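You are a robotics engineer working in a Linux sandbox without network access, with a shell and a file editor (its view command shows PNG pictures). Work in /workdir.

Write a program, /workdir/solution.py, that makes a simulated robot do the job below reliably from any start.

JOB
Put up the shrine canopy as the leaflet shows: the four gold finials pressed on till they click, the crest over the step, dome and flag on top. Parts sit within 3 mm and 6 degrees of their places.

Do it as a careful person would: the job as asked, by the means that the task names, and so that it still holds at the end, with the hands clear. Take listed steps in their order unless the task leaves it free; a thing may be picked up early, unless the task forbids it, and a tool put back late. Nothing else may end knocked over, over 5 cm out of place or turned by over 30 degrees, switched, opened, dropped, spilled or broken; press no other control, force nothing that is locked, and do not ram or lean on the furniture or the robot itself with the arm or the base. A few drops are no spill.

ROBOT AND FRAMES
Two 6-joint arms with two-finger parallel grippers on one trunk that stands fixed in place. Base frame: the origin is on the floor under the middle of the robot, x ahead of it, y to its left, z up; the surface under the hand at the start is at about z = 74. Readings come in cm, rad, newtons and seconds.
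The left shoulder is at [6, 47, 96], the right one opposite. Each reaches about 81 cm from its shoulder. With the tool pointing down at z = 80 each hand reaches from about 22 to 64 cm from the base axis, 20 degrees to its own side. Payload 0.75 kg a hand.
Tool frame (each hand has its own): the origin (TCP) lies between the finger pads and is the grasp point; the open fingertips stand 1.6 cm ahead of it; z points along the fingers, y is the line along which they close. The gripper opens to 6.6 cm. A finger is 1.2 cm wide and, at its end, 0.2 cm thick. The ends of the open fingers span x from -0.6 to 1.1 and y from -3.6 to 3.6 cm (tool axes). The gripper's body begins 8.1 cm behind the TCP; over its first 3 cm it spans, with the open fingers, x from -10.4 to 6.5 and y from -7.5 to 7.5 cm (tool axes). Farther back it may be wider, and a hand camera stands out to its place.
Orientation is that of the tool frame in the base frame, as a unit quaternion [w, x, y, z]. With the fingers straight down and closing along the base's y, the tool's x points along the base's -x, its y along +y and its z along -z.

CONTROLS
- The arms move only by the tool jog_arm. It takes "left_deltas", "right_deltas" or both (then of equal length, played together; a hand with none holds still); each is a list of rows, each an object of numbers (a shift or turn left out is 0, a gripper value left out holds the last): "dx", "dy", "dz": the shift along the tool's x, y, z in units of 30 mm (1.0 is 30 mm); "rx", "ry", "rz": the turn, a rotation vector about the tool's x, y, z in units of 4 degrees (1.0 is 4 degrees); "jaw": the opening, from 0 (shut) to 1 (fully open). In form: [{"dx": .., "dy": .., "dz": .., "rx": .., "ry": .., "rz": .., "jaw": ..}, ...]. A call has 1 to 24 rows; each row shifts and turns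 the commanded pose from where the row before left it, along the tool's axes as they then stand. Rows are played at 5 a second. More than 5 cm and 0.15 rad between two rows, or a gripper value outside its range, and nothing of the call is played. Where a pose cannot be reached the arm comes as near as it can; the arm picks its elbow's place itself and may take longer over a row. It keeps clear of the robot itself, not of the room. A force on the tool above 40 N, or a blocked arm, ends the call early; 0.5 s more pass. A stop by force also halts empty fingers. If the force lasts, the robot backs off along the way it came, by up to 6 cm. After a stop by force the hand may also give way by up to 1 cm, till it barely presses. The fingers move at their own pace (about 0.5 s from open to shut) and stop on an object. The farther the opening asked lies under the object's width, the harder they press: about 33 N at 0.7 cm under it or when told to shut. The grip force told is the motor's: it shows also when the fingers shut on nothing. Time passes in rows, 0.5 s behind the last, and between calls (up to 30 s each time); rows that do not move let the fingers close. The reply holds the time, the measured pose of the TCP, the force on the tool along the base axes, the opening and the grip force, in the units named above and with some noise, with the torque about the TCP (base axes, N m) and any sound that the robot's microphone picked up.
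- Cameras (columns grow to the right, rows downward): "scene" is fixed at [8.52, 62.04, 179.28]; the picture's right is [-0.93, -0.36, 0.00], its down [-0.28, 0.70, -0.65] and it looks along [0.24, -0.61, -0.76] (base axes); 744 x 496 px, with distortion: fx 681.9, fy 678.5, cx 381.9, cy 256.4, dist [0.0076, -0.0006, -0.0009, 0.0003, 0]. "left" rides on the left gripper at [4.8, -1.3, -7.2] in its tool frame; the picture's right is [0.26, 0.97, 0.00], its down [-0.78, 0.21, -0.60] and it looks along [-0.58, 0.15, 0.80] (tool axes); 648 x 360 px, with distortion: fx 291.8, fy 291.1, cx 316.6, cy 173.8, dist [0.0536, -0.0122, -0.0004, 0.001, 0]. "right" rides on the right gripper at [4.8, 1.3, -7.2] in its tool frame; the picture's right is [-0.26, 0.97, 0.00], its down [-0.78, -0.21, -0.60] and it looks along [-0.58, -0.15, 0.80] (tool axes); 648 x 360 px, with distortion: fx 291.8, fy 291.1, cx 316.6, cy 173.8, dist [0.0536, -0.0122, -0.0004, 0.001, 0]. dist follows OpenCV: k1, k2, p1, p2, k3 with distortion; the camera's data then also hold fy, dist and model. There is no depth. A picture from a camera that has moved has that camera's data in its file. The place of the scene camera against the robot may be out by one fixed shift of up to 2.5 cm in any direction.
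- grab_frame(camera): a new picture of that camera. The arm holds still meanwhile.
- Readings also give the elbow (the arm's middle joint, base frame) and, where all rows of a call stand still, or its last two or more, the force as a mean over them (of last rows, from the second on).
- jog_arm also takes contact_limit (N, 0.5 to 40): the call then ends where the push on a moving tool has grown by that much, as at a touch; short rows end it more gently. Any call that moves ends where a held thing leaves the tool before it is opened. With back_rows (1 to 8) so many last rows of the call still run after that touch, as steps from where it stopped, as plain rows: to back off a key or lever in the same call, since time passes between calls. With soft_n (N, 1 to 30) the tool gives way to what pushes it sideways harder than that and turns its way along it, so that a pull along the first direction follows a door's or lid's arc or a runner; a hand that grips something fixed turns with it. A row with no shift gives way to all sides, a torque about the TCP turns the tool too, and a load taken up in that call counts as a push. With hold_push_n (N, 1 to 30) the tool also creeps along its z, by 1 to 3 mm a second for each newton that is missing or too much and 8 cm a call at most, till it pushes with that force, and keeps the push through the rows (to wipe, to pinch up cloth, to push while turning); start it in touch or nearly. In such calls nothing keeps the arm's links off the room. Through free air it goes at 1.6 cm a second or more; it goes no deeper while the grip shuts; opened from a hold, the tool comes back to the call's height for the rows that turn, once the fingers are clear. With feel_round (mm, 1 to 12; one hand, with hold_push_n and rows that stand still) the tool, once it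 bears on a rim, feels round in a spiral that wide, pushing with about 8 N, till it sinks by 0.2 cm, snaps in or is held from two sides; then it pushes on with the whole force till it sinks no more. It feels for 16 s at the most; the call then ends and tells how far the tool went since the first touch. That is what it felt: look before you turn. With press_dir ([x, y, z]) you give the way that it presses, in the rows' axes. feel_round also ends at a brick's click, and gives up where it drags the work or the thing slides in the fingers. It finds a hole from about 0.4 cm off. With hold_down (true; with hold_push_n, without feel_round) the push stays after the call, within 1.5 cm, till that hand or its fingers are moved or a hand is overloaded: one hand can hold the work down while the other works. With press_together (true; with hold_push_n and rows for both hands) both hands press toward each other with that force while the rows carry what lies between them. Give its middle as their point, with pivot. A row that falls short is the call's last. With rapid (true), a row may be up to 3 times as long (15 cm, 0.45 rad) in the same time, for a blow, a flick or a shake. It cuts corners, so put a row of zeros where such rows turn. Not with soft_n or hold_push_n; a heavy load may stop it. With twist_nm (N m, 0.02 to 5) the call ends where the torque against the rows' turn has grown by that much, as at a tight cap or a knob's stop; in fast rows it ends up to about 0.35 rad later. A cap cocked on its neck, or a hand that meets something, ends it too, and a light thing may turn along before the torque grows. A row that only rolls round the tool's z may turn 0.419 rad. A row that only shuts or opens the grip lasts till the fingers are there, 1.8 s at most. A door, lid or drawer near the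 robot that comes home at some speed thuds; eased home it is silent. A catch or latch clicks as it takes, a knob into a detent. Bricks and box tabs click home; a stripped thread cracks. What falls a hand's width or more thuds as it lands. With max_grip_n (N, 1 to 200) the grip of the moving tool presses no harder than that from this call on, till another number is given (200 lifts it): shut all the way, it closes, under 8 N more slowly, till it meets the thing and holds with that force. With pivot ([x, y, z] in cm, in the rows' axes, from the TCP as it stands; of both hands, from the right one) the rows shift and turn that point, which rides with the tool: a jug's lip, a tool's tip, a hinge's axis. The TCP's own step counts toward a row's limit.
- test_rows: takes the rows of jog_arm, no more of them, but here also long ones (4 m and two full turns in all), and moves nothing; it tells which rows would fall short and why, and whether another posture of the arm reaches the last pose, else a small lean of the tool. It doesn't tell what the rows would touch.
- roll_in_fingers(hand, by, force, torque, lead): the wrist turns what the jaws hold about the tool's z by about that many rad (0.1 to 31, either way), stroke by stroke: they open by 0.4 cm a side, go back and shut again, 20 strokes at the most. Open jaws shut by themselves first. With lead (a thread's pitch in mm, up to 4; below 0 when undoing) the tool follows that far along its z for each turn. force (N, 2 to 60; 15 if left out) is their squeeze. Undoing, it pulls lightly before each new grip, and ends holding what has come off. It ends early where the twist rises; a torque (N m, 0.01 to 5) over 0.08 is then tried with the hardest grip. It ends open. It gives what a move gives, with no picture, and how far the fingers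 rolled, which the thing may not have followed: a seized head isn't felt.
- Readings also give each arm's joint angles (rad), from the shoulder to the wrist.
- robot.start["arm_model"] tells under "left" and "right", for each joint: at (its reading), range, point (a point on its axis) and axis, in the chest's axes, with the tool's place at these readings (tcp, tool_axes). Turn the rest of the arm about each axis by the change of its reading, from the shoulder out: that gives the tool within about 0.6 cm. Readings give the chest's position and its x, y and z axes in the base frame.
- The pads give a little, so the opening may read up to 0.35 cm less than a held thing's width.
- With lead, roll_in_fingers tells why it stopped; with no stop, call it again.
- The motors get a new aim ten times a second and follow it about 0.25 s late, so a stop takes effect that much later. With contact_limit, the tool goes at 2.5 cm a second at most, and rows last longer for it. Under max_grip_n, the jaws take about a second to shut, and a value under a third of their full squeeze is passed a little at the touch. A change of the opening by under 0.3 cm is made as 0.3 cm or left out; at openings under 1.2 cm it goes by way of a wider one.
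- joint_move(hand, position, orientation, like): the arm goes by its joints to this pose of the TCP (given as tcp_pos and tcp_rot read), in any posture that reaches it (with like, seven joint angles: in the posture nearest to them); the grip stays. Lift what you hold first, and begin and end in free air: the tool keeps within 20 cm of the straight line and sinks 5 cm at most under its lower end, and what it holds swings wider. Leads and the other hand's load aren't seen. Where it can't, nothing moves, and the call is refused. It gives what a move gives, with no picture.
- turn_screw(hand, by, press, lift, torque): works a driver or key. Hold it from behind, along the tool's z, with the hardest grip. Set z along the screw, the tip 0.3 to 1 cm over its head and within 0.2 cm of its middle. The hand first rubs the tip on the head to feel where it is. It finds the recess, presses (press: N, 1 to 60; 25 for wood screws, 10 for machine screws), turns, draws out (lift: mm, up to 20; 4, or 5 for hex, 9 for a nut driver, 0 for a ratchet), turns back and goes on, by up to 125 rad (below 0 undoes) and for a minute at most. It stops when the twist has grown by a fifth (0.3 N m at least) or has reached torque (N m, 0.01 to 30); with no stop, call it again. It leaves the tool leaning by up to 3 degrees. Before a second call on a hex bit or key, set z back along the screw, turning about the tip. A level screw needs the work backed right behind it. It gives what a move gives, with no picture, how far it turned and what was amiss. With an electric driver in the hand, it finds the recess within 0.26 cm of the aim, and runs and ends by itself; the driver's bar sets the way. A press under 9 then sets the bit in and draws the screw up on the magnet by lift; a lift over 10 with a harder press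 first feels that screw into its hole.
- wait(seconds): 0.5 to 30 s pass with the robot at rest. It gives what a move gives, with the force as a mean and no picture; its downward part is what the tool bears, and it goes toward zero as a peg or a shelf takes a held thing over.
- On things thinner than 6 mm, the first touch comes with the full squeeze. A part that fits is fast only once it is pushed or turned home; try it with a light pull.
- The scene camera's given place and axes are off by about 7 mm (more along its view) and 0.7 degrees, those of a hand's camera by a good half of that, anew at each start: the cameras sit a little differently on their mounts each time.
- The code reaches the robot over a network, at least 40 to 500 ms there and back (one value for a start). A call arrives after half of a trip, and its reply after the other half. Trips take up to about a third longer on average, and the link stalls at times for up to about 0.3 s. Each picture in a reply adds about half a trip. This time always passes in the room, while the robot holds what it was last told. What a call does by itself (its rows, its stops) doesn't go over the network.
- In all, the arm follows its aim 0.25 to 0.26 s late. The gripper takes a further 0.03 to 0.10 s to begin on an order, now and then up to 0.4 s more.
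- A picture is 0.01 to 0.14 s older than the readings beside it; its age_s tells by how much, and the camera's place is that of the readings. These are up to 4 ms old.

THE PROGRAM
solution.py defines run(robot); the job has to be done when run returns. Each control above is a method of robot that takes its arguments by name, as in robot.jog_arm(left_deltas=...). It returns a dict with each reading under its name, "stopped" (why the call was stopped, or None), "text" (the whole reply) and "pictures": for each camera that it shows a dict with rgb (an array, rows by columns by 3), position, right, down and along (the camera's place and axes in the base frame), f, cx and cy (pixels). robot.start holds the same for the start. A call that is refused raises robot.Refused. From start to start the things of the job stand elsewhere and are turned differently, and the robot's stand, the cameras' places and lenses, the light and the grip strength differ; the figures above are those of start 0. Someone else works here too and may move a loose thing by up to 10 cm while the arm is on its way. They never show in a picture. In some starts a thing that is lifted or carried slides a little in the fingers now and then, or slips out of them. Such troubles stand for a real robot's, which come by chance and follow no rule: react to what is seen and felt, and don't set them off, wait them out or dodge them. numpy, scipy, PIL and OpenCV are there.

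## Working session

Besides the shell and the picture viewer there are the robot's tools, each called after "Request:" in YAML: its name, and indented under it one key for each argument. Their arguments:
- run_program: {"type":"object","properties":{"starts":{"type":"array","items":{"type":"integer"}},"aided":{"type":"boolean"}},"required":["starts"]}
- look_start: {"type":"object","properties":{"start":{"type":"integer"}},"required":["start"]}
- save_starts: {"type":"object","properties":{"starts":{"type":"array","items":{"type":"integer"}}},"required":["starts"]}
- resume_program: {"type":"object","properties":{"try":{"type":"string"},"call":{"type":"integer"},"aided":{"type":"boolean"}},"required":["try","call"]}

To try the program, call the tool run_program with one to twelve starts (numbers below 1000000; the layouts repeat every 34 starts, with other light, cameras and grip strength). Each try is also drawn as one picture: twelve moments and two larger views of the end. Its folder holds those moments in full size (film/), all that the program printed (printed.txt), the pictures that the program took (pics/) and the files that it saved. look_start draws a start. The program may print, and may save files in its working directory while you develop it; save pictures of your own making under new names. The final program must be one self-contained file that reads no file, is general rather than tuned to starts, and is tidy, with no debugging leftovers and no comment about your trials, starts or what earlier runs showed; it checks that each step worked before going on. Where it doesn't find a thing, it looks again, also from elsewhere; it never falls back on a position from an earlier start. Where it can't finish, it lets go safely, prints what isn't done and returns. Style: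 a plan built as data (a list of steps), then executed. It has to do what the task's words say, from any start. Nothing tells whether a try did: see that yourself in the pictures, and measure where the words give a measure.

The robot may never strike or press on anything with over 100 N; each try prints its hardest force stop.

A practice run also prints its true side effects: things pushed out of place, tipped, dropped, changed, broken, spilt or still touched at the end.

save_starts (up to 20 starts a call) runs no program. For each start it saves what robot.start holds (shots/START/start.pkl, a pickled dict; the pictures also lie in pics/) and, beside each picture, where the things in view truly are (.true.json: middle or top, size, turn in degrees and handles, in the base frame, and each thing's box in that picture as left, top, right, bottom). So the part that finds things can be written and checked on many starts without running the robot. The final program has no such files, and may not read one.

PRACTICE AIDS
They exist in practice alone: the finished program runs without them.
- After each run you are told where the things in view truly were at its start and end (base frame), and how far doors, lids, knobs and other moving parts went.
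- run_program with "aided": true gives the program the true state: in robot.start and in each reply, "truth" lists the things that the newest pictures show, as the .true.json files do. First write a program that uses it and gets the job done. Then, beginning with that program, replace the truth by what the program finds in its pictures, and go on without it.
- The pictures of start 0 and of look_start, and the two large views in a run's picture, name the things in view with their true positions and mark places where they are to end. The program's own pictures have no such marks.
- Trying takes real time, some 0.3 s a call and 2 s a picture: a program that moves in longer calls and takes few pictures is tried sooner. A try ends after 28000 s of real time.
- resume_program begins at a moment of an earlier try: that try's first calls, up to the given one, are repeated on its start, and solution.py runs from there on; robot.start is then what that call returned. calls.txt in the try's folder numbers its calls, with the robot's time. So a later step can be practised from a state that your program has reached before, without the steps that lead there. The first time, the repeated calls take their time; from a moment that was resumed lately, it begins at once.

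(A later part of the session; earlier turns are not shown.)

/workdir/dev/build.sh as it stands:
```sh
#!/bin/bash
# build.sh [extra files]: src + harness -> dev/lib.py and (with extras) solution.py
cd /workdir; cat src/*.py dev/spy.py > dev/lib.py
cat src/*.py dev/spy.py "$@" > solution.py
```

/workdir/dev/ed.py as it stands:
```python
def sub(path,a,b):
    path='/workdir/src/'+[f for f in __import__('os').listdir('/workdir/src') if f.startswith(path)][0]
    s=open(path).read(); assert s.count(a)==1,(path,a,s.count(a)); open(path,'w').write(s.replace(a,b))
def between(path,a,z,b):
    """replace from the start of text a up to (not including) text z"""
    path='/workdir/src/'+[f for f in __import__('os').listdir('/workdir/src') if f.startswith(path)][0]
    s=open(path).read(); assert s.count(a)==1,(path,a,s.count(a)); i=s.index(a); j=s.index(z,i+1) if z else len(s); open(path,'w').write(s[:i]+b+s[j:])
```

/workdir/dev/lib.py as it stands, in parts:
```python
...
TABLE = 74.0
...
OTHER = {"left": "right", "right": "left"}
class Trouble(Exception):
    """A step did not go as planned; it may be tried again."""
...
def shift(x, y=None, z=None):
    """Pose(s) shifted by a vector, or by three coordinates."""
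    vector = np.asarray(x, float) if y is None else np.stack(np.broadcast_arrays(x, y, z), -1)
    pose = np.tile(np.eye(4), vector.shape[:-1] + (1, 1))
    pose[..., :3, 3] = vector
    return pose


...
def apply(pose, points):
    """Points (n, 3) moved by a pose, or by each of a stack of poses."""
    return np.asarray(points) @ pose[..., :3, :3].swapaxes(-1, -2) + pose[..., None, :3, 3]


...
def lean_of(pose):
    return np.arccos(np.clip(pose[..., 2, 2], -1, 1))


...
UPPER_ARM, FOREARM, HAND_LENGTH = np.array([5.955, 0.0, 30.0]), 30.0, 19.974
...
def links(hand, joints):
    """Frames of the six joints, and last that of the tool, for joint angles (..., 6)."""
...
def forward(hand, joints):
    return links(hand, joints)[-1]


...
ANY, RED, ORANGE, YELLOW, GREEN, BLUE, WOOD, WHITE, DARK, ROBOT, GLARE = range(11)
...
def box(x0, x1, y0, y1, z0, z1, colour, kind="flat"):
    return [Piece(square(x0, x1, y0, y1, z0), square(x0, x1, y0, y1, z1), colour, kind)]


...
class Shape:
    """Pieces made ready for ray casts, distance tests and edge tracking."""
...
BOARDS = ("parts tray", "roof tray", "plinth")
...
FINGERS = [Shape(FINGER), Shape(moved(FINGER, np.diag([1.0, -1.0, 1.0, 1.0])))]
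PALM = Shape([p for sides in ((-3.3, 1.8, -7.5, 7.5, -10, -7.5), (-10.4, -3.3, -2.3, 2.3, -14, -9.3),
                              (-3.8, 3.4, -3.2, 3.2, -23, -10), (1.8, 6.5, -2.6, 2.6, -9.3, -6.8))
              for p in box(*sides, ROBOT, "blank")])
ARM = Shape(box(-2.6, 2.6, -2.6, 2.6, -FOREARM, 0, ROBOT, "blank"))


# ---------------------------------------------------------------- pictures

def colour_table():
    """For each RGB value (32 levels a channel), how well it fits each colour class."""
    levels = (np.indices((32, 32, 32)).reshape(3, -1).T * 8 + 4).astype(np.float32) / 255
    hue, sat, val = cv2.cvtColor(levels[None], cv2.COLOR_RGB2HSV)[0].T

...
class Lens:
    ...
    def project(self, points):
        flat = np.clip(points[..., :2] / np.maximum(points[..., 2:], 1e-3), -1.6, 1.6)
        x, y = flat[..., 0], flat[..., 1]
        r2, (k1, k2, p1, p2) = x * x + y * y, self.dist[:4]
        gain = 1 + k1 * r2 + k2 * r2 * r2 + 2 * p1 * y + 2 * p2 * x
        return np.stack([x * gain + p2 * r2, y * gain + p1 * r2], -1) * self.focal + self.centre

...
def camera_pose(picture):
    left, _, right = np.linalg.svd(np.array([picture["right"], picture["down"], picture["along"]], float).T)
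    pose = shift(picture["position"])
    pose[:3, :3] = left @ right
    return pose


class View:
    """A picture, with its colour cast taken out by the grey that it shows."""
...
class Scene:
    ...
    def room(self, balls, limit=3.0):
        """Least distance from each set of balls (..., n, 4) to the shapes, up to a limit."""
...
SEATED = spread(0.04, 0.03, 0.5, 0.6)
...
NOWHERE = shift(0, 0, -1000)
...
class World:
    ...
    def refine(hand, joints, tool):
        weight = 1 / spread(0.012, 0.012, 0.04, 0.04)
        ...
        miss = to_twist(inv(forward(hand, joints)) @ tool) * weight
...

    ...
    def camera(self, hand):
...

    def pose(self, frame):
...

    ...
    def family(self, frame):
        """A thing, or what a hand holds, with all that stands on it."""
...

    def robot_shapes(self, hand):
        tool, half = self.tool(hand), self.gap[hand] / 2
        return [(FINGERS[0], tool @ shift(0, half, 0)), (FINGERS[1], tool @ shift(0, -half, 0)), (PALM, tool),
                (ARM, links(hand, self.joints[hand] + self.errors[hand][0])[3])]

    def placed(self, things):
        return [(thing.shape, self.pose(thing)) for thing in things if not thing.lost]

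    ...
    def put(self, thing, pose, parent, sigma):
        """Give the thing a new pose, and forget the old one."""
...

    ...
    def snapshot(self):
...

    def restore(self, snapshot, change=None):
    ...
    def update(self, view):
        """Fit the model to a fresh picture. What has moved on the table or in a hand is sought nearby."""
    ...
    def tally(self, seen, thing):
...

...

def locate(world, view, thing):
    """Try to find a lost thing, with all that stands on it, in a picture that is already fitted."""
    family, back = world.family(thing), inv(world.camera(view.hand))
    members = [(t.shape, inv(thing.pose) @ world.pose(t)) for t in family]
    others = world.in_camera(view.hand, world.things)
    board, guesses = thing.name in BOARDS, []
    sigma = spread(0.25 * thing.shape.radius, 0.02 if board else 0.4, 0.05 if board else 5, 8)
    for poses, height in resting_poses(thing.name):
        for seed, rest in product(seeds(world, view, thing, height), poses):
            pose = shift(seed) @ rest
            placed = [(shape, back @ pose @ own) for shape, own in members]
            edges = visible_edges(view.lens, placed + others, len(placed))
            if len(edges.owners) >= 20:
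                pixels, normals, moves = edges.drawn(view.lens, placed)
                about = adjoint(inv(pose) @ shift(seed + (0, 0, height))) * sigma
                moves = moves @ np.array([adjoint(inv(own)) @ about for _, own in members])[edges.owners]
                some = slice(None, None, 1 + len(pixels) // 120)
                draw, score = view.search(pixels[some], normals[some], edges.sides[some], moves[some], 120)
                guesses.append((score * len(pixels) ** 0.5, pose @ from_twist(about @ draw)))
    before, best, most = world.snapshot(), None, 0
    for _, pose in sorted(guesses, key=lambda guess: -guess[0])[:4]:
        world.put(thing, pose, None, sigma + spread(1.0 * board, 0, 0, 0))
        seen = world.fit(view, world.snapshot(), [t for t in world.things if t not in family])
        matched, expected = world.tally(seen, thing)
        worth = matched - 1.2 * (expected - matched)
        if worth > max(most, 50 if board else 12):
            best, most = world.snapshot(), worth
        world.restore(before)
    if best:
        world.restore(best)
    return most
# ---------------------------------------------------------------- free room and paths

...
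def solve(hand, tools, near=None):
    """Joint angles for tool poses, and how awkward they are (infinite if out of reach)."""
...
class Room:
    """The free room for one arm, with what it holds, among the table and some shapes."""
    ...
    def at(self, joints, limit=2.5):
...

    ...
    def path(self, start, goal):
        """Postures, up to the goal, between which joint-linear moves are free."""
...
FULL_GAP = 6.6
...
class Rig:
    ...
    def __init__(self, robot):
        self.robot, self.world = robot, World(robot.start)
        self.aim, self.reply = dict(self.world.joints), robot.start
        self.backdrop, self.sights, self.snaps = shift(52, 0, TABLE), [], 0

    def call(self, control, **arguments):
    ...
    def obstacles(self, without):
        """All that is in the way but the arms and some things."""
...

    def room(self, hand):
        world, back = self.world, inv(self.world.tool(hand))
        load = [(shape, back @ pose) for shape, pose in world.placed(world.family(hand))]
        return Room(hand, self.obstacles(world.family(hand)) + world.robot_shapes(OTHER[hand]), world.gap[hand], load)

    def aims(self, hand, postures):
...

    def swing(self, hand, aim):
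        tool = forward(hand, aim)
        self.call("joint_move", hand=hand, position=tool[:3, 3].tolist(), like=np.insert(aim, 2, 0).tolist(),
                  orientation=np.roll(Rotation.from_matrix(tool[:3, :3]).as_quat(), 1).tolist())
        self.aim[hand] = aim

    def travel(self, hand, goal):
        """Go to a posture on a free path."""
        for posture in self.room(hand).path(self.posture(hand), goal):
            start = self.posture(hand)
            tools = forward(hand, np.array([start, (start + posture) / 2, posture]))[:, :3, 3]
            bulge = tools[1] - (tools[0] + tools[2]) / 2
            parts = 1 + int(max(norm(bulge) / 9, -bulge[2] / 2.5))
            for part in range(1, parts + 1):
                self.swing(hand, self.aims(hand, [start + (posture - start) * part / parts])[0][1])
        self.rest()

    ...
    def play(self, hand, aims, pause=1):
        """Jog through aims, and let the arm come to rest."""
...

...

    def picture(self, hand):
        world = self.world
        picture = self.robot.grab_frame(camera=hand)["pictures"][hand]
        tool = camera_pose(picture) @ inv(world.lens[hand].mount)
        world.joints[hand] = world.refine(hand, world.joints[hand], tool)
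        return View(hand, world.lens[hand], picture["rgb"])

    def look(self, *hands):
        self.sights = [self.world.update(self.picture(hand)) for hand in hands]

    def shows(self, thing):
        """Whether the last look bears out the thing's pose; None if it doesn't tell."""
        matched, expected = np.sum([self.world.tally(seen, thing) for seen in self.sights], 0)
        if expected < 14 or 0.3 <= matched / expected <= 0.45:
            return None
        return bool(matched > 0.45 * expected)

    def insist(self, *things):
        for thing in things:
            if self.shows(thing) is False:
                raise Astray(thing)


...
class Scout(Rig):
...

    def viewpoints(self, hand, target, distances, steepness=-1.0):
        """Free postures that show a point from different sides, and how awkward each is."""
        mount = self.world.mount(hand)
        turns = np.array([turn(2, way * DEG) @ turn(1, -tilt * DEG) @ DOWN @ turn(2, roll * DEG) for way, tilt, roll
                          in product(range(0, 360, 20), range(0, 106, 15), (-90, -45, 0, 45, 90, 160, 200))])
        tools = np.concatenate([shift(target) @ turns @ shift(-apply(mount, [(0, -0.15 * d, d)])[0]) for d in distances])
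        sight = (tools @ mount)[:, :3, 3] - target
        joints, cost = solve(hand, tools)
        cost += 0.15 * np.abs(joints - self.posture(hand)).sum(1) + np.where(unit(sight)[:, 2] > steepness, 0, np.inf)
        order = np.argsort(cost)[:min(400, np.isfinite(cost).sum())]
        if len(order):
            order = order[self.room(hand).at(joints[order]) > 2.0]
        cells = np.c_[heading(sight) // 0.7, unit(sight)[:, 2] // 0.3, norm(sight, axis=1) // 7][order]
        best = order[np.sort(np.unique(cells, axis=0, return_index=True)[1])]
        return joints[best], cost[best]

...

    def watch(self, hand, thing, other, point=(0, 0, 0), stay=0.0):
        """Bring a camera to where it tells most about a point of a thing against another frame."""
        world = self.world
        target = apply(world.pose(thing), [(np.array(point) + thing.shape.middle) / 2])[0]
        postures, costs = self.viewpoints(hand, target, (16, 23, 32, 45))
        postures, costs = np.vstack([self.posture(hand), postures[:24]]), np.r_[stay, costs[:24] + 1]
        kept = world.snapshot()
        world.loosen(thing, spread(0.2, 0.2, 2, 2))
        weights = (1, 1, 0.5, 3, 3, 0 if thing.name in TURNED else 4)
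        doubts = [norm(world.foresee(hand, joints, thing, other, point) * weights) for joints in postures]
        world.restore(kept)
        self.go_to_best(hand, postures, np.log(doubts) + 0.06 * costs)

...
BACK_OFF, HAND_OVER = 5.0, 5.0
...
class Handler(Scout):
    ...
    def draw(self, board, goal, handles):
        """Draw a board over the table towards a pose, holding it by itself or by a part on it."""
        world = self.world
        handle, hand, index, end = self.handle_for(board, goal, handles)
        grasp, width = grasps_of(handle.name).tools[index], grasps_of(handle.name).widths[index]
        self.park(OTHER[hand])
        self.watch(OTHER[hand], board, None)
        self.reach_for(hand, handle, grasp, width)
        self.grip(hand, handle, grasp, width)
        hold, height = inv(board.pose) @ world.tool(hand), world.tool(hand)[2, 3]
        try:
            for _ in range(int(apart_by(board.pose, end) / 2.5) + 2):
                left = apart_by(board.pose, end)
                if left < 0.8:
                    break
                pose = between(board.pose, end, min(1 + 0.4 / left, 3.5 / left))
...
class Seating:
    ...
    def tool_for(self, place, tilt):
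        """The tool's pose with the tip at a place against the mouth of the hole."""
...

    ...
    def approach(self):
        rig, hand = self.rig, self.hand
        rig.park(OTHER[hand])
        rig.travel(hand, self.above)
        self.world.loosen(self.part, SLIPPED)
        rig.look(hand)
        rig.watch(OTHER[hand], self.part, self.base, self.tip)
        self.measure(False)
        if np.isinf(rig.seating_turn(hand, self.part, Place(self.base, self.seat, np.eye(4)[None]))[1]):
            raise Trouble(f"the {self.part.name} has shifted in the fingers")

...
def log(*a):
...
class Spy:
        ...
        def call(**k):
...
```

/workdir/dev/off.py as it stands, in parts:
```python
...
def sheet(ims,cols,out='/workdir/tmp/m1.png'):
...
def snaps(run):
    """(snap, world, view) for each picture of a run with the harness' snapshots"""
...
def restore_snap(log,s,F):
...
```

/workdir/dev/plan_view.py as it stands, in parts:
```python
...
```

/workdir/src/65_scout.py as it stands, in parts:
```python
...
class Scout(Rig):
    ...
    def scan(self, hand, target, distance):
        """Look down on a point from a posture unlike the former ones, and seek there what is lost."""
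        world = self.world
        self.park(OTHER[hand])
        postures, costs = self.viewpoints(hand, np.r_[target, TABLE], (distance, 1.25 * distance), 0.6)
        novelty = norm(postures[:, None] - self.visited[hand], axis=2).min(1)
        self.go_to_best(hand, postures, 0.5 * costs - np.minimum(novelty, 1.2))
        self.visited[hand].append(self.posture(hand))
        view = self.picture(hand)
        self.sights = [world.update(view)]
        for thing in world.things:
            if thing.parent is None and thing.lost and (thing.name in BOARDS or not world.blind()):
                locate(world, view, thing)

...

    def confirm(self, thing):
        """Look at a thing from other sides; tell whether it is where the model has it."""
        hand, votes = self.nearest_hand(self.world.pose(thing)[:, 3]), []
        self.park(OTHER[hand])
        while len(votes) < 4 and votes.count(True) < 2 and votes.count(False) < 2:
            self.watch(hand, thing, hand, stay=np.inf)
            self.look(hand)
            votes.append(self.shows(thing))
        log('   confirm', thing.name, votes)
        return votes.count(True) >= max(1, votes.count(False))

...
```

```bash
cd /workdir && cat src/90_job.py src/95_plan.py; cat dev/spy.py
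```

```text
# ---------------------------------------------------------------- the job

class Builder(Handler):
    """The steps of the job. A step that is done already does nothing, so the plan can be begun anew."""

    drawn, tray_home = False, None

    def recover(self, trouble):
        """Get the hands clear, and bring the model back in line with the table."""
        world = self.world
        for hand in HANDS:
            if self.held(hand) and world.gap[hand] < EMPTY:
                world.lose(self.held(hand))
        for hand in sorted(HANDS, key=lambda hand: bool(self.held(hand))):
            self.get_clear(hand)
        doubted = trouble.thing if isinstance(trouble, Astray) else None
        if doubted and doubted.parent in HANDS:
            if not self.confirm(doubted):
                self.lay_aside(doubted.parent)
        elif doubted and not doubted.lost:
            for thing in dict.fromkeys((doubted.root, doubted)):
                self.find(thing)
        for thing in world.things:
            if self.surveyed and thing.lost and thing.parent is None:
                self.find(thing)

    def lay_aside(self, hand, routes=None):
        self.set_down(hand, routes, [self.world.named("plinth").pose] if self.drawn else self.plinth_way())

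    def free_hands(self):
        for hand in filter(self.held, HANDS):
            self.lay_aside(hand)

    def seating_turn(self, hand, part, place):
        """The turn of the held part under which this hand can seat it best, and the cost."""
        costs = access(hand, part.name, self.world.pose(place.base) @ place.seat, place.turns @ inv(part.pose),
                       np.full(len(place.turns), self.width[hand] + 0.1), self.obstacles([part]))
        return place.turns[costs.argmin()], costs.min()

    def take(self, parts, routes):
        """Pick up one of some like parts for a route or, if none allows that, bring one nearer."""
        self.free_hands()
        cost, hand, part, *grasp = self.choose(parts, routes)
        if np.isinf(cost) and part.name not in TABS:
            cost, hand, part, *grasp = self.choose(parts, dict.fromkeys(HANDS, grasps_of(part.name).costs))
        if np.isinf(cost):
            raise NoWay(f"no hand can take the {part.name}")
        log(part.name, hand, grasp[1], 'cost %.1f' % cost, np.degrees(lean_of(grasps_of(part.name).tools[grasp[1]] @ DOWN)).round(), grasps_of(part.name).tools[grasp[1]][:3, 3])
        self.pick(hand, part, *grasp)

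    def fetch(self, parts, place):
        """Get one of some like parts into a hand that can seat it; returns it and its turn."""
        routes = self.routes(parts[0], place)
        for _ in range(8):
            part = next((part for part in parts if part.parent in HANDS), None)
            if part is None:
                strays = [part for part in parts if part.parent is place.base] or [part for part in parts if not part.parent]
                self.take(strays or parts, routes)
                continue
            spin, cost = self.seating_turn(part.parent, part, place)
            if cost < 12 or not self.hand_over(part.parent, part, routes, cost):
                if np.isfinite(cost):
                    return part, spin
                self.lay_aside(part.parent, routes)
        raise NoWay(f"found no grasp in which the {parts[0].name} can be seated")

    def sits(self, part, seat):
        off = inv(seat) @ part.pose
        return norm(off[:3, 3]) < 0.28 and (lean_of(off) if part.name in TURNED else norm(to_twist(off)[3:])) < 5 * DEG

    def bring(self, parts, place):
        """Seat one of some like parts at a place, and see that it sits there."""
        part, spin = self.fetch(parts, place)
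        hand, seat = part.parent, place.seat @ spin
        seating = Seating(self, hand, part, place.base, seat)
        seating.run()
        seat = place.seat if part.name in TURNED else seat
        self.world.put(part, seat, place.base, spread(0.1, 0.3, 2, 4 if part.name == "flag" else 1))
        self.let_go(hand)
        self.back_off(hand)
        self.look(hand, OTHER[hand])
        log('   seated', to_twist(inv(seat) @ part.pose) * (1, 1, 1, 57, 57, 57), seen(self, part), true_finial(self, part))
        if seating.snapped():
            self.world.put(part, seat, place.base, SEATED)
        elif not self.shows(part) or not self.sits(part, seat):
            self.find(part)
        if part.parent is not place.base or not self.sits(part, seat):
            raise Trouble(f"the {part.name} does not sit in its place")
        return part

    def fit(self, name, base, seat):
        parts = [thing for thing in self.world.things if thing.name == name]
        if not any(part.seat is seat for part in parts):
            place = Place(self.world.named(base), seat, SYMMETRY[name])
            self.bring([part for part in parts if part.seat is None], place).seat = seat

    def plinth_way(self):
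        """Poses of the plinth from where it is to where both arms reach it well, clear of the trays."""
        world, plinth = self.world, self.world.named("plinth")
        trays = Scene(world.placed(world.named(name) for name in BOARDS[:2]))
        goals = shift(max(33.0, world.trays_x() - 11), np.arange(-45, 20), TABLE) @ turn(2, -90 * DEG)
        ways = np.array([[between(plinth.pose, goal, share) for share in np.linspace(0, 1, 8)] for goal in goals])
        room = trays.room(carried(shape_balls(plinth.shape), ways))
        tight = np.maximum(0, np.minimum(0.5, room[:, 0]) - room.min(1)) + np.maximum(0, 1.5 - room[:, -1])
        return ways[(np.abs(goals[:, 1, 3]) + 20 * tight).argmin()]

    def clear_way(self, name, height):
        """Move the dome or the flag if it is in the plinth's way or, after that, would end up behind the shrine."""
        world, thing = self.world, self.world.named(name)
        if any(other.seat is not None for other in world.things):
            return
        way = self.plinth_way()
        routes = self.routes(thing, Place(None, way[-1] @ shift(0, 0, height), SYMMETRY[name]))
        if thing.parent not in HANDS:
            swept = Scene([(SHAPES["plinth"], pose) for pose in way])
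            if (self.route_cost(thing, world.pose(thing), routes, way[-1]) < 14 if self.drawn
                    else thing.parent or swept.room(carried(shape_balls(thing.shape), thing.pose)) > 2.5):
                return
        hole = Place(world.named("roof tray"), shift(*DOME_HOLE, TRAY_TOP), SYMMETRY[name])
        if name == "dome" and thing.parent is None and self.choose([thing], self.routes(thing, hole))[0] < 14:
            self.bring([thing], hole)
            return
        if thing.parent not in HANDS:
            self.take([thing], dict.fromkeys(HANDS, grasps_of(name).costs))
        self.lay_aside(thing.parent, routes)

    def draw_plinth(self):
        plinth = self.world.named("plinth")
        goal = self.plinth_way()[-1]
        for _ in range(5):
            if apart_by(plinth.pose, goal) < (4.5 if self.drawn else 1.8):
                self.drawn = True
                return
            self.free_hands()
            self.draw(plinth, goal, [t for t in self.world.family(plinth) if t.name in ("plinth", "railing", "screen")])
        raise Trouble("the plinth does not come nearer")

    def draw_tray(self, goal):
        tray = self.world.named("parts tray")
        self.free_hands()
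        self.draw(tray, goal, [thing for thing in self.world.family(tray) if thing.name == "railing"])

    def reach_screen(self, base, seat):
        """Draw the parts tray towards the left arm until that can take the screen."""
        world, tray, screen = self.world, self.world.named("parts tray"), self.world.named("screen")
        while screen.parent is tray and self.choose([screen], self.routes(screen, Place(world.named(base), seat, SYMMETRY["screen"])))[0] > 12:
            self.tray_home = tray.pose if self.tray_home is None else self.tray_home
            if apart_by(tray.pose, self.tray_home) > 11:
                return
            self.draw_tray(shift(*3.4 * unit(SHOULDER["left"][:2] - world.pose(screen)[:2, 3]), 0) @ tray.pose)

    def return_tray(self):
        tray = self.world.named("parts tray")
        for _ in range(4):
            if self.tray_home is None or norm((tray.pose - self.tray_home)[:2, 3]) < 3.8:
                self.tray_home = None
                return
            self.draw_tray(between(self.tray_home, tray.pose, 2.5 / apart_by(tray.pose, self.tray_home)))
        raise Trouble("the tray does not go back")

    def inspect(self):
        """Look the shrine over from both sides, and take the hands clear of it."""
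        world = self.world
        for hand in HANDS:
            self.park(OTHER[hand])
            self.watch(hand, world.named("flag"), hand, stay=np.inf)
            self.look(hand)
            self.insist(*map(world.named, ("roof", "crest", "dome", "flag")))
        for part in map(world.named, ("crest", "flag")):
            log('   final', part.name, to_twist(inv(part.seat) @ part.pose) * (1, 1, 1, 57, 57, 57))
            if not self.sits(part, part.seat):
                part.seat = None
                raise Trouble(f"the {part.name} has shifted")
        for hand in HANDS:
            self.park(hand)

    def give_up(self):
        for hand in HANDS:
            with suppress(Trouble):
                self.get_clear(hand)
                if self.held(hand):
                    self.lay_aside(hand)
                self.park(hand)


def on_plinth(x, y, yaw=0):
    return "plinth", shift(x, y, PLINTH_TOP) @ turn(2, yaw * DEG)


ROOF_SEAT = PLINTH_TOP + PILLAR_TOP
CLEAR_WAY = [
    ("get the flag out of the way", Builder.clear_way, ("flag", ROOF_SEAT + HUB_TOP + DOME_TOP)),
    ("get the dome out of the way", Builder.clear_way, ("dome", ROOF_SEAT + HUB_TOP)),
]
PLAN = [
    ("find the parts", Builder.survey, ()),
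    *CLEAR_WAY,
    ("draw the plinth within reach", Builder.draw_plinth, ()),
    *CLEAR_WAY,
    ("bring the screen within reach", Builder.reach_screen, on_plinth(0, 5.9)),
    ("back screen", Builder.fit, ("screen", *on_plinth(0, 5.9))),
    ("put the tray back", Builder.return_tray, ()),
    ("left railing", Builder.fit, ("railing", *on_plinth(-7.4, 0, 90))),
    ("right railing", Builder.fit, ("railing", *on_plinth(7.4, 0, 90))),
    ("back right pillar", Builder.fit, ("pillar", *on_plinth(7.4, 5.9))),
    ("back left pillar", Builder.fit, ("pillar", *on_plinth(-7.4, 5.9))),
    ("front right pillar", Builder.fit, ("pillar", *on_plinth(7.4, -5.9))),
    ("front left pillar", Builder.fit, ("pillar", *on_plinth(-7.4, -5.9))),
    ("roof", Builder.fit, ("roof", "plinth", shift(0, 0, ROOF_SEAT))),
    ("back right finial", Builder.fit, ("finial", "roof", shift(7.4, 5.9, ROOF_TOP))),
    ("front right finial", Builder.fit, ("finial", "roof", shift(7.4, -5.9, ROOF_TOP))),
    ("back left finial", Builder.fit, ("finial", "roof", shift(-7.4, 5.9, ROOF_TOP))),
    ("front left finial", Builder.fit, ("finial", "roof", shift(-7.4, -5.9, ROOF_TOP))),
    ("crest", Builder.fit, ("crest", "roof", shift(0, -6.8, ROOF_TOP))),
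    ("dome", Builder.fit, ("dome", "roof", shift(0, 0, HUB_TOP))),
    ("flag", Builder.fit, ("flag", "dome", shift(0, 0, DOME_TOP))),
    ("look the shrine over", Builder.inspect, ()),
]
ATTEMPTS = 6


def run(robot):
    builder, failures, trouble, at = Builder(robot), Counter(), None, 0
    while failures[at] < ATTEMPTS:
        try:
            if trouble:
                builder.recover(trouble)
            for at, (_, action, arguments) in enumerate(PLAN):
                log_step(builder, at)
                action(builder, *arguments)
            print("The shrine canopy is up.")
            return
        except Trouble as new:
            print(f"{PLAN[at][0]}: {new}")
            log_trouble(builder)
            failures[at] += 1
            trouble = new
    builder.give_up()
    print("Not done:", ", ".join(title for title, _, _ in PLAN[at:]))


# ---- development harness (never part of the final program)
import pickle, time, os, traceback, sys
np.set_printoptions(precision=2, suppress=True, linewidth=200)
LOGF=[None]; SPY=[None]; STEPS=set()
def log(*a):
    if LOGF[0]: print('%4d'%(len(SPY[0].log)-1),*a,file=LOGF[0],flush=True)
class Spy:
    def __init__(s, robot):
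        s.r = robot; s.start = robot.start; s.Refused = robot.Refused; s.log = [('start', {}, robot.start)]; s.last = robot.start; s.snaps=[]; s.truth=robot.start.get('truth')
    def __getattr__(s, name):
        def call(**k):
            try: rep = getattr(s.r, name)(**k)
            except s.Refused as e:
                s.log.append((name, k, {'refused': str(e)})); log('REFUSED', name, e); raise
            slim = dict(rep); slim['pictures'] = {c: {a: b for a, b in p.items() if a != 'rgb'} for c, p in rep.get('pictures', {}).items()}
            s.log.append((name, k, slim)); s.truth=rep.get('truth')
            if 'clock' in rep:
                s.last = rep
                if tail(rep): log('TEXT', name, tail(rep)[:260])
            return rep
        return call
def tail(rep): return ' | '.join(l for l in rep['text'].split('\n') if not l.startswith(('left_', 'right_', 'chest', 'clock')) and 'joints allow' not in l and not l.startswith('stops so far') and ' mean' not in l[:40])
def seen(R,t): return ' '.join('%d/%d'%tuple(R.world.tally(s,t)) for s in R.sights)
def true_finial(R,part):
    p=R.world.pose(part)[:3,3]; T=SPY[0] and SPY[0].truth
    return [(t['centre'],t['tilt']) for t in T or [] if part.name in t['name'] and norm(np.array(t['centre'][:2])-p[:2])<3]
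def log_step(R,at):
    if at not in STEPS and SPY[0]:
        STEPS.add(at); W=R.world
        log('==',PLAN[at][0],'t',SPY[0].last.get('clock'),'cpu %.0f'%time.process_time())
        if at==1: log([(n,W.named(n).pose[:3,3],round(np.degrees(heading(W.named(n).pose[:,0])))) for n in KIT])
        if LOGF[0]: dump(R,'state_%d.pkl'%at)
def log_trouble(R):
    tb=traceback.extract_tb(sys.exc_info()[2]); log('!! TROUBLE',sys.exc_info()[1],'|',' '.join(f.name for f in tb[1:]))
    if LOGF[0]: dump(R,'trouble_%d.pkl'%(len(SPY[0].log)-1))
def dump(R,path):
    W=R.world; ix=lambda p:W.things.index(p) if isinstance(p,Thing) else p
    pickle.dump(dict(joints=W.joints,gap=W.gap,errors=W.errors,measured_at=W.measured_at,cov=W.cov.astype(np.float32),things=[(t.pose,ix(t.parent),t.seat) for t in W.things],
        rig={k:v for k,v in R.__dict__.items() if k in('aim','backdrop','visited','width','drawn','surveyed','tray_home')}),open(path,'wb'))
def undump(R,path):
    d=pickle.load(open(path,'rb')); W=R.world
    for k in('joints','gap','errors','measured_at'): setattr(W,k,d[k])
    W.cov=d['cov'].astype(float)
    seats=[a[2] for _,_,a in PLAN if len(a)==3]
    for t,(p,par,seat) in zip(W.things,d['things']): t.pose,t.parent,t.seat=p,W.things[par] if isinstance(par,int) else par,None if seat is None else min(seats,key=lambda s:norm(s-seat))
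    R.__dict__.update(d['rig'])
_update=World.update
def _recorded(W,view):
    out=_update(W,view); r=SPY[0]
    if r: r.snaps.append(dict(call=len(r.log)-1,hand=view.hand,joints=dict(W.joints),gap=dict(W.gap),errors={h:e.copy() for h,e in W.errors.items()},measured_at=dict(W.measured_at),things=[(t.name,W.pose(t),out.get(t,(0,0))) for t in W.things]))
    return out
World.update=_recorded
_run=run
def run(robot):
    r=SPY[0]=Spy(robot); LOGF[0]=open('log.txt','w')
    try: _run(r)
    except Exception: traceback.print_exc(); log(traceback.format_exc())
    finally:
        log('END t',r.last.get('clock'),'cpu %.0f'%time.process_time()); pickle.dump(r.log,open('log.pkl','wb')); pickle.dump(r.snaps,open('snaps.pkl','wb'))
```

```bash
cd /workdir && cat dev/bench.py && cat dev/mock.py && cat dev/sum.py
```

```text
"""bench.py name runs...: how often locate finds a loose thing in the survey pictures"""
import sys; sys.path.insert(0,'/workdir/dev')
from off import *
import lib
name=sys.argv[1]; tn={'flag':'saffron flag','dome':'dome'}[name]; tot=np.zeros(3,int)
for run in sorted(r for a in sys.argv[2:] for r in glob.glob('/workdir/runs/'+a+'*')):
    log,S,F=snaps(run); end=int([l for l in open(run+'/log.txt') if '== get the flag' in l][0].split()[0])
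    T=[t for t in log[0][2]['truth']+log[end][2]['truth'] if t['name']==tn][0]; P=np.array(T['centre']); out=[]
    for s in S:
        if s['call']>end: break
        W,v=restore_snap(log,s,F); p=apply(inv(W.camera(v.hand)),[P]); u=v.lens.project(p)[0]; t=W.named(name); W.lose(t)
        if W.blind(): continue
        vis=0<p[0,2]<42 and v.lens.inside(u,15) and (Scene(W.in_camera(v.hand,W.things)).cast(p+np.array([[0,0,0],[2,0,0],[-2,0,0],[0,2,0],[0,-2,0]]))[0]>.93).all()
        if not vis and (s['call']%4 or os.environ.get('VIS')): continue
        w=locate(W,v,t); pose=W.pose(t); mid=apply(pose,[t.shape.middle])[0]
        good=w and norm((mid-P)[:2])<2.5 and abs(np.degrees(lean_of(pose))-T['tilt'])<25
        if vis or w: out.append('%d:%s%d'%(s['call'],'' if good else '-' if not w else 'WRONG',w)); tot+=(vis,vis and bool(good),bool(w) and not good)
    print(run[-11:],'tilt',T['tilt'],' '.join(out),flush=True)
print('visible, found, wrong',tot)
"""mock.py starts...: plays the plan without physics or pictures"""
import sys; sys.path.insert(0,'/workdir/dev')
from plan_view import *
import lib
NOISE=float(os.environ.get('NOISE',1))
def lying_dome(W,s):
    d=[t for t in truth(s) if t['name']=='dome']
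    if d and d[0]['tilt']>20:
        d=d[0]; poses,_=list(resting_poses('dome'))[1]
        W.put(W.named('dome'),shift(d['centre'][0],d['centre'][1],TABLE)@turn(2,d['yaw']*DEG)@poses[0],None,SEATED)
    f=[t for t in truth(s) if t['name']=='saffron flag']
    if W.named('flag').lost:
        c=f[0]['centre'] if f else (W.trays_x(),-60,0); W.put(W.named('flag'),shift(c[0],c[1],75.4),None,SEATED)
class Mock(Builder):
    def __init__(s,n):
        s.rng=np.random.default_rng(n); var,n=divmod(n,100)
        class R: start=pickle.load(open(f'/workdir/shots/{n}/start.pkl','rb'))
        super().__init__(R); add_truth(s.world,truth(n)); lying_dome(s.world,n); s.surveyed=True; s.notes=[]; W=s.world
        f=W.named('flag')
        if var%2 and lean_of(f.pose)>1: c=shift(1.35,0,2.05); f.pose=f.pose@c@turn(2,np.pi)@inv(c)
        s.backdrop=shift(max(W.trays_x()+17,*(W.named(k).pose[0,3]+8 for k in('flag','dome'))),0,TABLE); s.moves=0
        for h in HANDS: W.joints[h]=HOME[h]; s.aim[h]=HOME[h]
    def call(s,*a,**k): pass
    def aims(s,hand,P): return [(p,p) for p in P]
    def swing(s,hand,aim): s.aim[hand]=s.world.joints[hand]=aim; s.moves+=1
    def play(s,hand,aims,pause=1): s.aim[hand]=s.world.joints[hand]=aims[-1]
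    def relax(s,hand): pass
    def jaws(s,hand,gap): s.world.gap[hand]=gap if gap else s.want
    def grip(s,hand,part,grasp,width):
        s.want=width-.1; n=s.rng.normal(size=6)*(.1,0,.1,0,1.5*DEG,0)*NOISE; return from_twist(n)@super().grip(hand,part,grasp,width)
    snaps=property(lambda s:s.rng.random()+s.moves,lambda s,v:None)
    def look(s,*h): s.sights=[{}]
    def shows(s,t): return True
    def find(s,t): pass
    def watch(s,*a,**k):
        if not os.environ.get('FAST'): super().watch(*a,**k)
    def pick(s,hand,part,lean,index): s.notes.append('%s%s%d'%(part.name[:2],hand[0].upper(),np.degrees(lean_of(grasps_of(part.name).tools[index]@DOWN)).round())); super().pick(hand,part,lean,index)
    def hand_over(s,*a):
        r=super().hand_over(*a); s.notes.append('>' if r else 'x'); return r
    def draw(s,b,*a): s.notes.append('DRAW-'+b.name[:2]); super().draw(b,*a)
    def set_down(s,*a): s.notes.append('DOWN'); super().set_down(*a)
if os.environ.get('V'): lib.log=lambda *a:any(k in str(a[0]) for k in os.environ['V'].split(',')) and print(*a)
if __name__=='__main__':
  for n in map(int,sys.argv[1:]):
    M=Mock(n); t0=time.process_time(); lib.Builder=lambda r:M; lib.print=lambda *a:(lambda t:t in M.notes or M.notes.append(t))('[%s]'%' '.join(a).replace('no grasp leads from the','nograsp').replace('to its place','')[:60])
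    try: lib._run(None)
    except Exception: traceback.print_exc()
    print(n,'cpu %.0f'%(time.process_time()-t0),M.moves,' '.join(M.notes).replace('[The shrine canopy is up.]','OK')[:600],flush=True)
"""sum.py run: troubles and final truth check of each start of a run"""
import sys,glob,pickle,numpy as np,re
def check(T):
    g=lambda n:[t for t in T if t['name']==n]; p=g('canopy plinth')[0]; a=np.radians(p['yaw']); R=np.array([[np.cos(a),-np.sin(a)],[np.sin(a),np.cos(a)]])
    loc=lambda t:np.r_[R.T@(np.array(t['centre'][:2])-p['centre'][:2])-(0,.9),t['centre'][2]]
    C=[(x,y) for x in(-7.4,7.4) for y in(-5.9,5.9)]; bad=[]
    want=[('pillar',(x,y,83.2)) for x,y in C]+[('gold finial',(x,y,91.7)) for x,y in C]+[('back screen',(0,5.9,81.5)),('side railing',(7.4,0,78)),('side railing',(-7.4,0,78)),('canopy roof',(0,0,90.7)),('crest',(0,-6.8,91.6)),('dome',(0,0,94.3)),('saffron flag',(1.35,0,99.4))]
    for n,w in want:
        ts=g(n)
        if not ts: bad.append(n+'?'); continue
        t=min(ts,key=lambda t:np.linalg.norm(loc(t)-w)); d=loc(t)-w
        if np.linalg.norm(d)>.27 or t['tilt']>3 or ('finial' in n and d[2]>.05): bad.append('%s%s'%(n.split()[-1],np.round(d,1)))
    f=g('saffron flag'); return bad,(f[0]['yaw']-p['yaw']) if f else None
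for r in sorted(glob.glob('/workdir/runs/%s*'%sys.argv[1])):
    L=open(r+'/log.txt').read().split('\n'); step=''
    try:
        P=pickle.load(open(r+'/log.pkl','rb')); T=[rep['truth'] for _,_,rep in P if rep.get('truth')]
        res=check(T[-1]) if T else 'unaided'
    except Exception as e: res=repr(e)
    print('##',r.split('/')[-1],L[-2].strip()[:40],'bad,flagyaw',res)
    last=None
    for l in L:
        if '==' in l: step=l.split('==')[1].split(' t ')[0]
        if 'TROUBLE' in l or ('TEXT' in l and 'snap' not in l) or 'Error' in l:
            s=l.replace('!! TROUBLE ','').replace('fit bring ','')[:170]
            if s[5:]!=last: print('  ',s,'@'+step)
            last=s[5:]
```

```bash
cd /workdir && cat > tmp/e1.py <<'EOF'
import sys; sys.path.insert(0,'/workdir/dev')
from ed import *
# A
between('60','    def swing(self, hand, aim):','    def travel(','''    def swing(self, hand, aim):
        """Move by the joints. A move that is refused is made in halves, and at last by jogging."""
        tool = forward(hand, aim)
        try:
            self.call("joint_move", hand=hand, position=tool[:3, 3].tolist(), like=np.insert(aim, 2, 0).tolist(),
                      orientation=np.roll(Rotation.from_matrix(tool[:3, :3]).as_quat(), 1).tolist())
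            self.aim[hand] = aim
        except NoWay:
            if np.abs(aim - self.aim[hand]).max() < 0.2:
                self.play(hand, [aim])
            else:
                self.swing(hand, (self.aim[hand] + aim) / 2)
                self.swing(hand, aim)

''')
# B
sub('60','self.backdrop, self.sights, self.snaps = shift(52, 0, TABLE), [], 0','self.backdrop, self.snaps = shift(52, 0, TABLE), 0\n        self.view, self.sights, self.vouched = None, [], None')
sub('60','''        for thing in things:
            if self.shows(thing) is False:''','''        """Raise if the last look speaks against a thing, unless other views have just vouched for it."""
        for thing in things:
            if thing is not self.vouched and self.shows(thing) is False:''')
between('60','    def picture(self, hand):','    def shows(','''    def look(self, *hands):
        """Take pictures and fit the model to them."""
        world, self.sights = self.world, []
        for hand in hands:
            picture = self.robot.grab_frame(camera=hand)["pictures"][hand]
            tool = camera_pose(picture) @ inv(world.lens[hand].mount)
            world.joints[hand] = world.refine(hand, world.joints[hand], tool)
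            self.view = View(hand, world.lens[hand], picture["rgb"])
            self.sights.append(world.update(self.view))

''')
sub('65','''        view = self.picture(hand)
        self.sights = [world.update(view)]
''','''        self.look(hand)
''')
sub('65','locate(world, view, thing)','locate(world, self.view, thing)')
sub('90','''        doubted = trouble.thing if isinstance(trouble, Astray) else None
''','''        doubted = self.vouched = trouble.thing if isinstance(trouble, Astray) else None
''')
sub('90','''            raise Trouble(f"the {part.name} does not sit in its place")
        return part''','''            raise Trouble(f"the {part.name} does not sit in its place")
        self.vouched = None
        return part''')
# C
sub('45','''def locate(world, view, thing):
    """Try to find a lost thing, with all that stands on it, in a picture that is already fitted."""
''','''def worth_of(matched, expected):
    return matched - 1.2 * (expected - matched)


def locate(world, view, thing, to_beat=12):
    """Try to find a lost thing, with all that stands on it, in a picture that is already fitted."""
''')
sub('45','before, best, most = world.snapshot(), None, 0','before, best, most = world.snapshot(), None, max(to_beat, 50 * board)')
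sub('45','''        matched, expected = world.tally(seen, thing)
        worth = matched - 1.2 * (expected - matched)
        if worth > max(most, 50 if board else 12):''','''        worth = worth_of(*world.tally(seen, thing))
        if worth > most:''')
sub('45','''    return most
''','''    return most if best else 0


''')
sub('65','''    def confirm(self, thing):''','''    def relocate(self, thing):
        """Take another pose for a loose thing if that suits the last picture clearly better."""
        world = self.world
        before, worth = world.snapshot(), worth_of(*world.tally(self.sights[-1], thing))
        world.put(thing, NOWHERE, None, SEATED)
        if locate(world, self.view, thing, max(20, 1.2 * worth + 12)):
            log('   relocated', thing.name, worth, world.pose(thing)[:3, 3], lean_of(thing.pose) * 57)
            return True
        world.restore(before)
        return False

    def confirm(self, thing):''')
sub('65','''            votes.append(self.shows(thing))
''','''            if thing.parent is None and thing.name not in BOARDS and self.relocate(thing):
                votes = [None] * len(votes)
            votes.append(self.shows(thing))
''')
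EOF
python3 tmp/e1.py; sed -n '/def confirm/,/def find/p' src/65_scout.py; cat dev/off.py | head -40
```

```text
    def confirm(self, thing):
        """Look at a thing from other sides; tell whether it is where the model has it."""
        hand, votes = self.nearest_hand(self.world.pose(thing)[:, 3]), []
        self.park(OTHER[hand])
        while len(votes) < 4 and votes.count(True) < 2 and votes.count(False) < 2:
            self.watch(hand, thing, hand, stay=np.inf)
            self.look(hand)
            if thing.parent is None and thing.name not in BOARDS and self.relocate(thing):
                votes = [None] * len(votes)
            votes.append(self.shows(thing))
        log('   confirm', thing.name, votes)
        return votes.count(True) >= max(1, votes.count(False))

    def find(self, thing):
"""offline helpers (not part of the solution)"""
import sys,pickle,glob,os,time; sys.path.insert(0,'/workdir/dev')
from lib import *
np.set_printoptions(precision=2,suppress=True,linewidth=200)
def add_truth(W,truth,sig=1.):
    t={}
    for x in truth: t.setdefault(x['name'],x)
    P=lambda x,dy,z:shift(x['centre'][0],x['centre'][1],z)@turn(2,x['yaw']*DEG)@shift(0,dy,0)
    s=spread(.3*sig,.03,.1,1.*sig); put=lambda n,p,s=s:W.put(W.named(n),p,None,s)
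    put('plinth',P(t['canopy plinth'],.9,74)); put('parts tray',P(t['back screen'],-11,74)); put('roof tray',P(t['canopy roof'],-5,74))
    d=t.get('dome')
    if d and d['tilt']<5: put('dome',P(d,0,d['foot_top_z'][0]+1.2))
    d=t.get('saffron flag')
    if d and d['tilt']>80: put('flag',P(d,0,d['centre'][2]+.08)@turn(0,d['tilt']*DEG)@shift(-1.35,0,-2.05),spread(.4,.1,5,5))
def pics(run):
    log=pickle.load(open(run+'/log.pkl','rb')); F=sorted((f for f in glob.glob(run+'/pics/*.png') if '/000_' not in f),key=lambda f:int(os.path.basename(f).split('_')[0])); last=log[0][2]; i=0
    for n,k,rep,*c in log:
        if 'left_tcp_pos' in rep: last=rep
        if n=='grab_frame': yield os.path.basename(F[i])[:-4],k['camera'],last,rep['pictures'][k['camera']]; i+=1
def view_of(W,h,rep,pic):
    W.read(rep); W.joints[h]=W.refine(h,W.joints[h],camera_pose(pic)@inv(W.lens[h].mount))
    return View(h,W.lens[h],pic['rgb'])
def overlay(W,v,sc=2,robot=False,things=None,title=''):
    things=W.things if things is None else things
    placed=W.in_camera(v.hand,things); im=cv2.resize(np.clip(v.image,0,255).astype(np.uint8)[...,::-1],None,fx=sc,fy=sc,interpolation=cv2.INTER_CUBIC)
    px=lambda p:tuple(np.round(((p+.5)*sc-.5)*16).astype(int))
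    if things:
        e=visible_edges(v.lens,placed,len(things))
        if len(e.owners):
            poses=np.array([p for _,p in placed]); rot=poses[e.owners,:3,:3]
            P=np.einsum('nij,nj->ni',rot,e.points)+poses[e.owners,:3,3]; n=edge_normals(v.lens,P,np.einsum('nij,nj->ni',rot,e.tangents)); u=v.lens.project(P)
            o=v.find_edges(u,n,e.sides,np.full(len(u),2.5))
            for a,b in zip(u,o): cv2.circle(im,px(a),int(8*sc),(255,0,255) if not np.isfinite(b) else (255,255,0) if abs(b)<.6 else (255,0,0),-1,cv2.LINE_AA,4)
    if robot:
        for s,p in placed[len(things):]:
            for q in s.pieces:
                P=apply(p,np.vstack([q.lower,q.upper])); k=len(q.lower)
                for i,j in [(i,(i+1)%k) for i in range(k)]+[(k+i,k+(i+1)%k) for i in range(k)]+[(i,k+i) for i in range(k)]:
                    L=P[i]+np.linspace(0,1,12)[:,None]*(P[j]-P[i]); L=L[L[:,2]>.8]
                    if len(L)>1: cv2.polylines(im,[((v.lens.project(L)+.5)*sc).astype(np.int32)],False,(0,255,0),1)
```

```bash
cd /workdir && cat > tmp/e2.py <<'EOF'
import sys; sys.path.insert(0,'/workdir/dev')
from ed import *
sub('65','''    def viewpoints(self, hand, target, distances, steepness=-1.0):
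        """Free postures that show a point from different sides, and how awkward each is."""''','''    def viewpoints(self, hand, target, distances, steepness=-1.0, work=()):
        """Postures that show a point from different sides, and how awkward each is.

        They leave room for the other arm to bring its tool to the poses in work.
        """''')
sub('65','''        if len(order):
            order = order[self.room(hand).at(joints[order]) > 2.0]
''','''        if len(order):
            other = [shape for joints in solve(OTHER[hand], np.reshape(work, (-1, 4, 4)))[0]
                     for shape in arm_shapes(links(OTHER[hand], joints), FULL_GAP)]
            order = order[self.room(hand, other).at(joints[order]) > 2.4]
''')
sub('65','''    def watch(self, hand, thing, other, point=(0, 0, 0), stay=0.0):''','''    def watch(self, hand, thing, other, point=(0, 0, 0), stay=0.0, work=()):''')
sub('65','''self.viewpoints(hand, target, (16, 23, 32, 45))''','''self.viewpoints(hand, target, (16, 23, 32, 45), work=work)''')
sub('60','''    def room(self, hand):
        world, back = self.world, inv(self.world.tool(hand))
        load = [(shape, back @ pose) for shape, pose in world.placed(world.family(hand))]
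        return Room(hand, self.obstacles(world.family(hand)) + world.robot_shapes(OTHER[hand]), world.gap[hand], load)
''','''    def room(self, hand, more=()):
        world, back = self.world, inv(self.world.tool(hand))
        load = [(shape, back @ pose) for shape, pose in world.placed(world.family(hand))]
        placed = self.obstacles(world.family(hand)) + world.robot_shapes(OTHER[hand]) + list(more)
        return Room(hand, placed, world.gap[hand], load)
''')
between('40','    def robot_shapes(self, hand):','    def placed(','''    def robot_shapes(self, hand):
        return arm_shapes(links(hand, self.joints[hand] + self.errors[hand][0]) + [self.tool(hand)], self.gap[hand])

''')
sub('20','''ARM = Shape(box(-2.6, 2.6, -2.6, 2.6, -FOREARM, 0, ROBOT, "blank"))
''','''ARM = Shape(box(-2.6, 2.6, -2.6, 2.6, -FOREARM, 0, ROBOT, "blank"))


def arm_shapes(frames, gap):
    """Fingers, palm and forearm, placed by the frames of an arm's joints and tool."""
    tool = frames[-1]
    return [(FINGERS[0], tool @ shift(0, gap / 2, 0)), (FINGERS[1], tool @ shift(0, -gap / 2, 0)), (PALM, tool),
            (ARM, frames[3])]
''')
sub('80','''        self.watch(OTHER[hand], board, None)
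''','''        tools = np.array([between(board.pose, end, share) for share in (0, 0.5, 1)]) @ inv(board.pose) @ world.pose(handle) @ grasp
        self.watch(OTHER[hand], board, None, work=[tools, tools @ shift(0, 0, -BACK_OFF - 3)])
''')
sub('85','''        rig.watch(OTHER[hand], self.part, self.base, self.tip)
''','''        seated = self.tool_for((0, 0, -self.depth), 0)
        rig.watch(OTHER[hand], self.part, self.base, self.tip, work=[seated, seated @ shift(0, 0, -BACK_OFF)])
''')
EOF
python3 tmp/e2.py; bash dev/build.sh; cat tmp/f1.py; cat tmp/f2.py; ls runs | tail -12
```

```text
import sys; sys.path.insert(0,'/workdir/dev')
from off import *
run=glob.glob('/workdir/runs/'+sys.argv[1]+'*')[0]; P=np.array(eval(sys.argv[2])); last=int(sys.argv[3])
log,S,F=snaps(run); ims=[]
for s in S:
    if s['call']>last: break
    W,v=restore_snap(log,s,F); p=apply(inv(W.camera(v.hand)),[P]); u=v.lens.project(p)[0]
    if p[0,2]>0 and v.lens.inside(u):
        im=np.pad(np.clip(v.image,0,255).astype(np.uint8)[...,::-1],((50,50),(50,50),(0,0))); x,y=u.astype(int)+50
        c=cv2.resize(im[y-50:y+50,x-50:x+50][::-1,::-1],None,fx=2,fy=2); cv2.putText(c,'%d d%d'%(s['call'],p[0,2]),(3,14),0,.5,(255,0,255),1); ims.append(c)
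sheet(ims,7)
import sys; sys.path.insert(0,'/workdir/dev')
from off import *
import lib
run=glob.glob('/workdir/runs/'+sys.argv[1]+'*')[0]; P=np.array(eval(sys.argv[2])); last=int(sys.argv[3]); name=sys.argv[4]
log,S,F=snaps(run)
for s in S:
    if s['call']>last: break
    W,v=restore_snap(log,s,F); p=apply(inv(W.camera(v.hand)),[P]); u=v.lens.project(p)[0]
    if 0<p[0,2]<50 and v.lens.inside(u) and not W.blind():
        t=W.named(name); W.lose(t); x,y=u.astype(int)
        hsv=cv2.cvtColor(v.image[max(0,y-12):y+12,max(0,x-12):x+12]/255,cv2.COLOR_RGB2HSV).reshape(-1,3); hsv=hsv[hsv[:,1]>.25]
        print(s['call'],'d%d'%p[0,2],'hsv',np.median(hsv,0) if len(hsv) else '',[q.round(1) for q in seeds(W,v,t,.3)][:4],round(locate(W,v,t)),W.pose(t)[:3,3])
021_start18
022_start18
023_start18
024_start0
024_start18
025_start22
025_start26
025_start27
025_start4
025_start6
025_start7
026_start4
```

```bash
cd /workdir && python3 - <<'EOF'
import pickle
L=pickle.load(open('runs/025_start6/log.pkl','rb'))
print([ (t['centre'],t['tilt']) for t in L[0][2]['truth'] if 'flag' in t['name']])
print([l for l in open('runs/025_start6/log.txt') if '==' in l][:3])
EOF
time python3 dev/bench.py flag 024 025
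```

```text
[([32.3, 12.2, 74.4], 96)]
['   0 == find the parts t 0.0 cpu 0\n', ' 228 == get the flag out of the way t 322.1 cpu 77\n', ' 258 == get the dome out of the way t 386.9 cpu 119\n']
/024_start0 tilt 96 21:-0 33:-0 77:57 123:-0 167:56 214:72 218:69
024_start18 tilt 96 22:-0 67:80 68:77 72:25
025_start22 tilt 96 16:57 65:81 68:80
025_start26 tilt 95 15:53 18:23 33:53 63:40 66:44
025_start27 tilt 2 22:-0 34:38 63:19 64:27 65:25 68:-0 78:-0 82:27 85:-0 88:21 91:17
/025_start4 tilt 96 25:15 31:24 64:49 67:63
/025_start6 tilt 96 46:-0 82:-0 120:-0 186:-0 210:31 216:74 219:-0
/025_start7 tilt 96 28:64 34:69 63:75 64:66
visible, found, wrong [44 31  0]
real	1m44.041s
user	2m49.708s
sys	0m0.345s
```

```bash
cd /workdir && python3 - <<'EOF'
import sys; sys.path.insert(0,'/workdir/dev')
from off import *
ims=[]
for run,P,calls in (('025_start6',[32.3,12.2,74.4],(46,82,120,186,210,216,219)),('024_start0',None,(21,33,77,123,167,214,218))):
    log,S,F=snaps('runs/'+run)
    if P is None: P=[t['centre'] for t in log[0][2]['truth'] if 'flag' in t['name']][0]
    for s in S:
        if s['call'] not in calls: continue
        W,v=restore_snap(log,s,F); p=apply(inv(W.camera(v.hand)),[P]); u=v.lens.project(p)[0]
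        raw=cv2.imread(F[s['call']]) if isinstance(F,dict) else None
        im=np.pad(np.clip(v.image,0,255).astype(np.uint8)[...,::-1],((50,50),(50,50),(0,0))); x,y=u.astype(int)+50
        c=cv2.resize(im[y-45:y+45,x-45:x+45][::-1,::-1],None,fx=2.4,fy=2.4); cv2.putText(c,'%d d%d'%(s['call'],p[0,2]),(3,14),0,.5,(255,0,255),1); ims.append(c)
        print(s['call'],v.image.reshape(-1,3).max(0), np.median(v.image[max(0,y-80):y-20,max(0,x-80):x-20].reshape(-1,3),0))
sheet(ims,7)
EOF
sed -n '/^def snaps/,$p' dev/off.py
```

```text
46 [235.38 252.89 280.79] [213.23 212.23 208.11]
82 [235.65 252.25 280.97] [213.47 213.67 213.75]
120 [236.11 253.18 277.1 ] [209.26 209.5  207.  ]
186 [233.66 252.9  283.8 ] [215.33 215.21 204.78]
210 [235.23 244.07 276.6 ] [183.57 180.57 173.01]
216 [235.42 253.07 280.31] [202.19 196.5  189.07]
219 [235.41 252.92 280.64] [206.8  201.34 177.19]
21 [233.32 240.52 247.45] [180.85 176.65 173.21]
33 [223.66 238.51 256.23] [175.93 173.65 169.03]
77 [226.42 235.93 230.43] [167.72 164.55 158.7 ]
123 [210.84 220.67 228.7 ] [155.8  153.08 150.66]
167 [222.84 221.23 234.92] [140.79 138.52 135.32]
214 [237.27 246.55 253.3 ] [177.72 173.98 165.24]
218 [218.04 228.36 245.3 ] [150.95 145.95 138.93]
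def snaps(run):
    """(snap, world, view) for each picture of a run with the harness' snapshots"""
    log=pickle.load(open(run+'/log.pkl','rb')); S=pickle.load(open(run+'/snaps.pkl','rb'))
    F=sorted((f for f in glob.glob(run+'/pics/*.png') if '/000_' not in f),key=lambda f:int(os.path.basename(f).split('_')[0]))
    calls=[i for i,l in enumerate(log) if l[0]=='grab_frame']
    return log,S,dict(zip(calls,F))
def restore_snap(log,s,F):
    W=World(log[0][2]); W.joints=dict(s['joints']); W.gap=dict(s['gap']); W.errors={h:e.copy() for h,e in s['errors'].items()}; W.measured_at=dict(s['measured_at'])
    for t,(n,p,seen) in zip(W.things,s['things']): W.put(t,p,None,spread(.03,.03,.2,.2))
    return W,View(s['hand'],W.lens[s['hand']],cv2.imread(F[s['call']])[...,::-1].copy())
```

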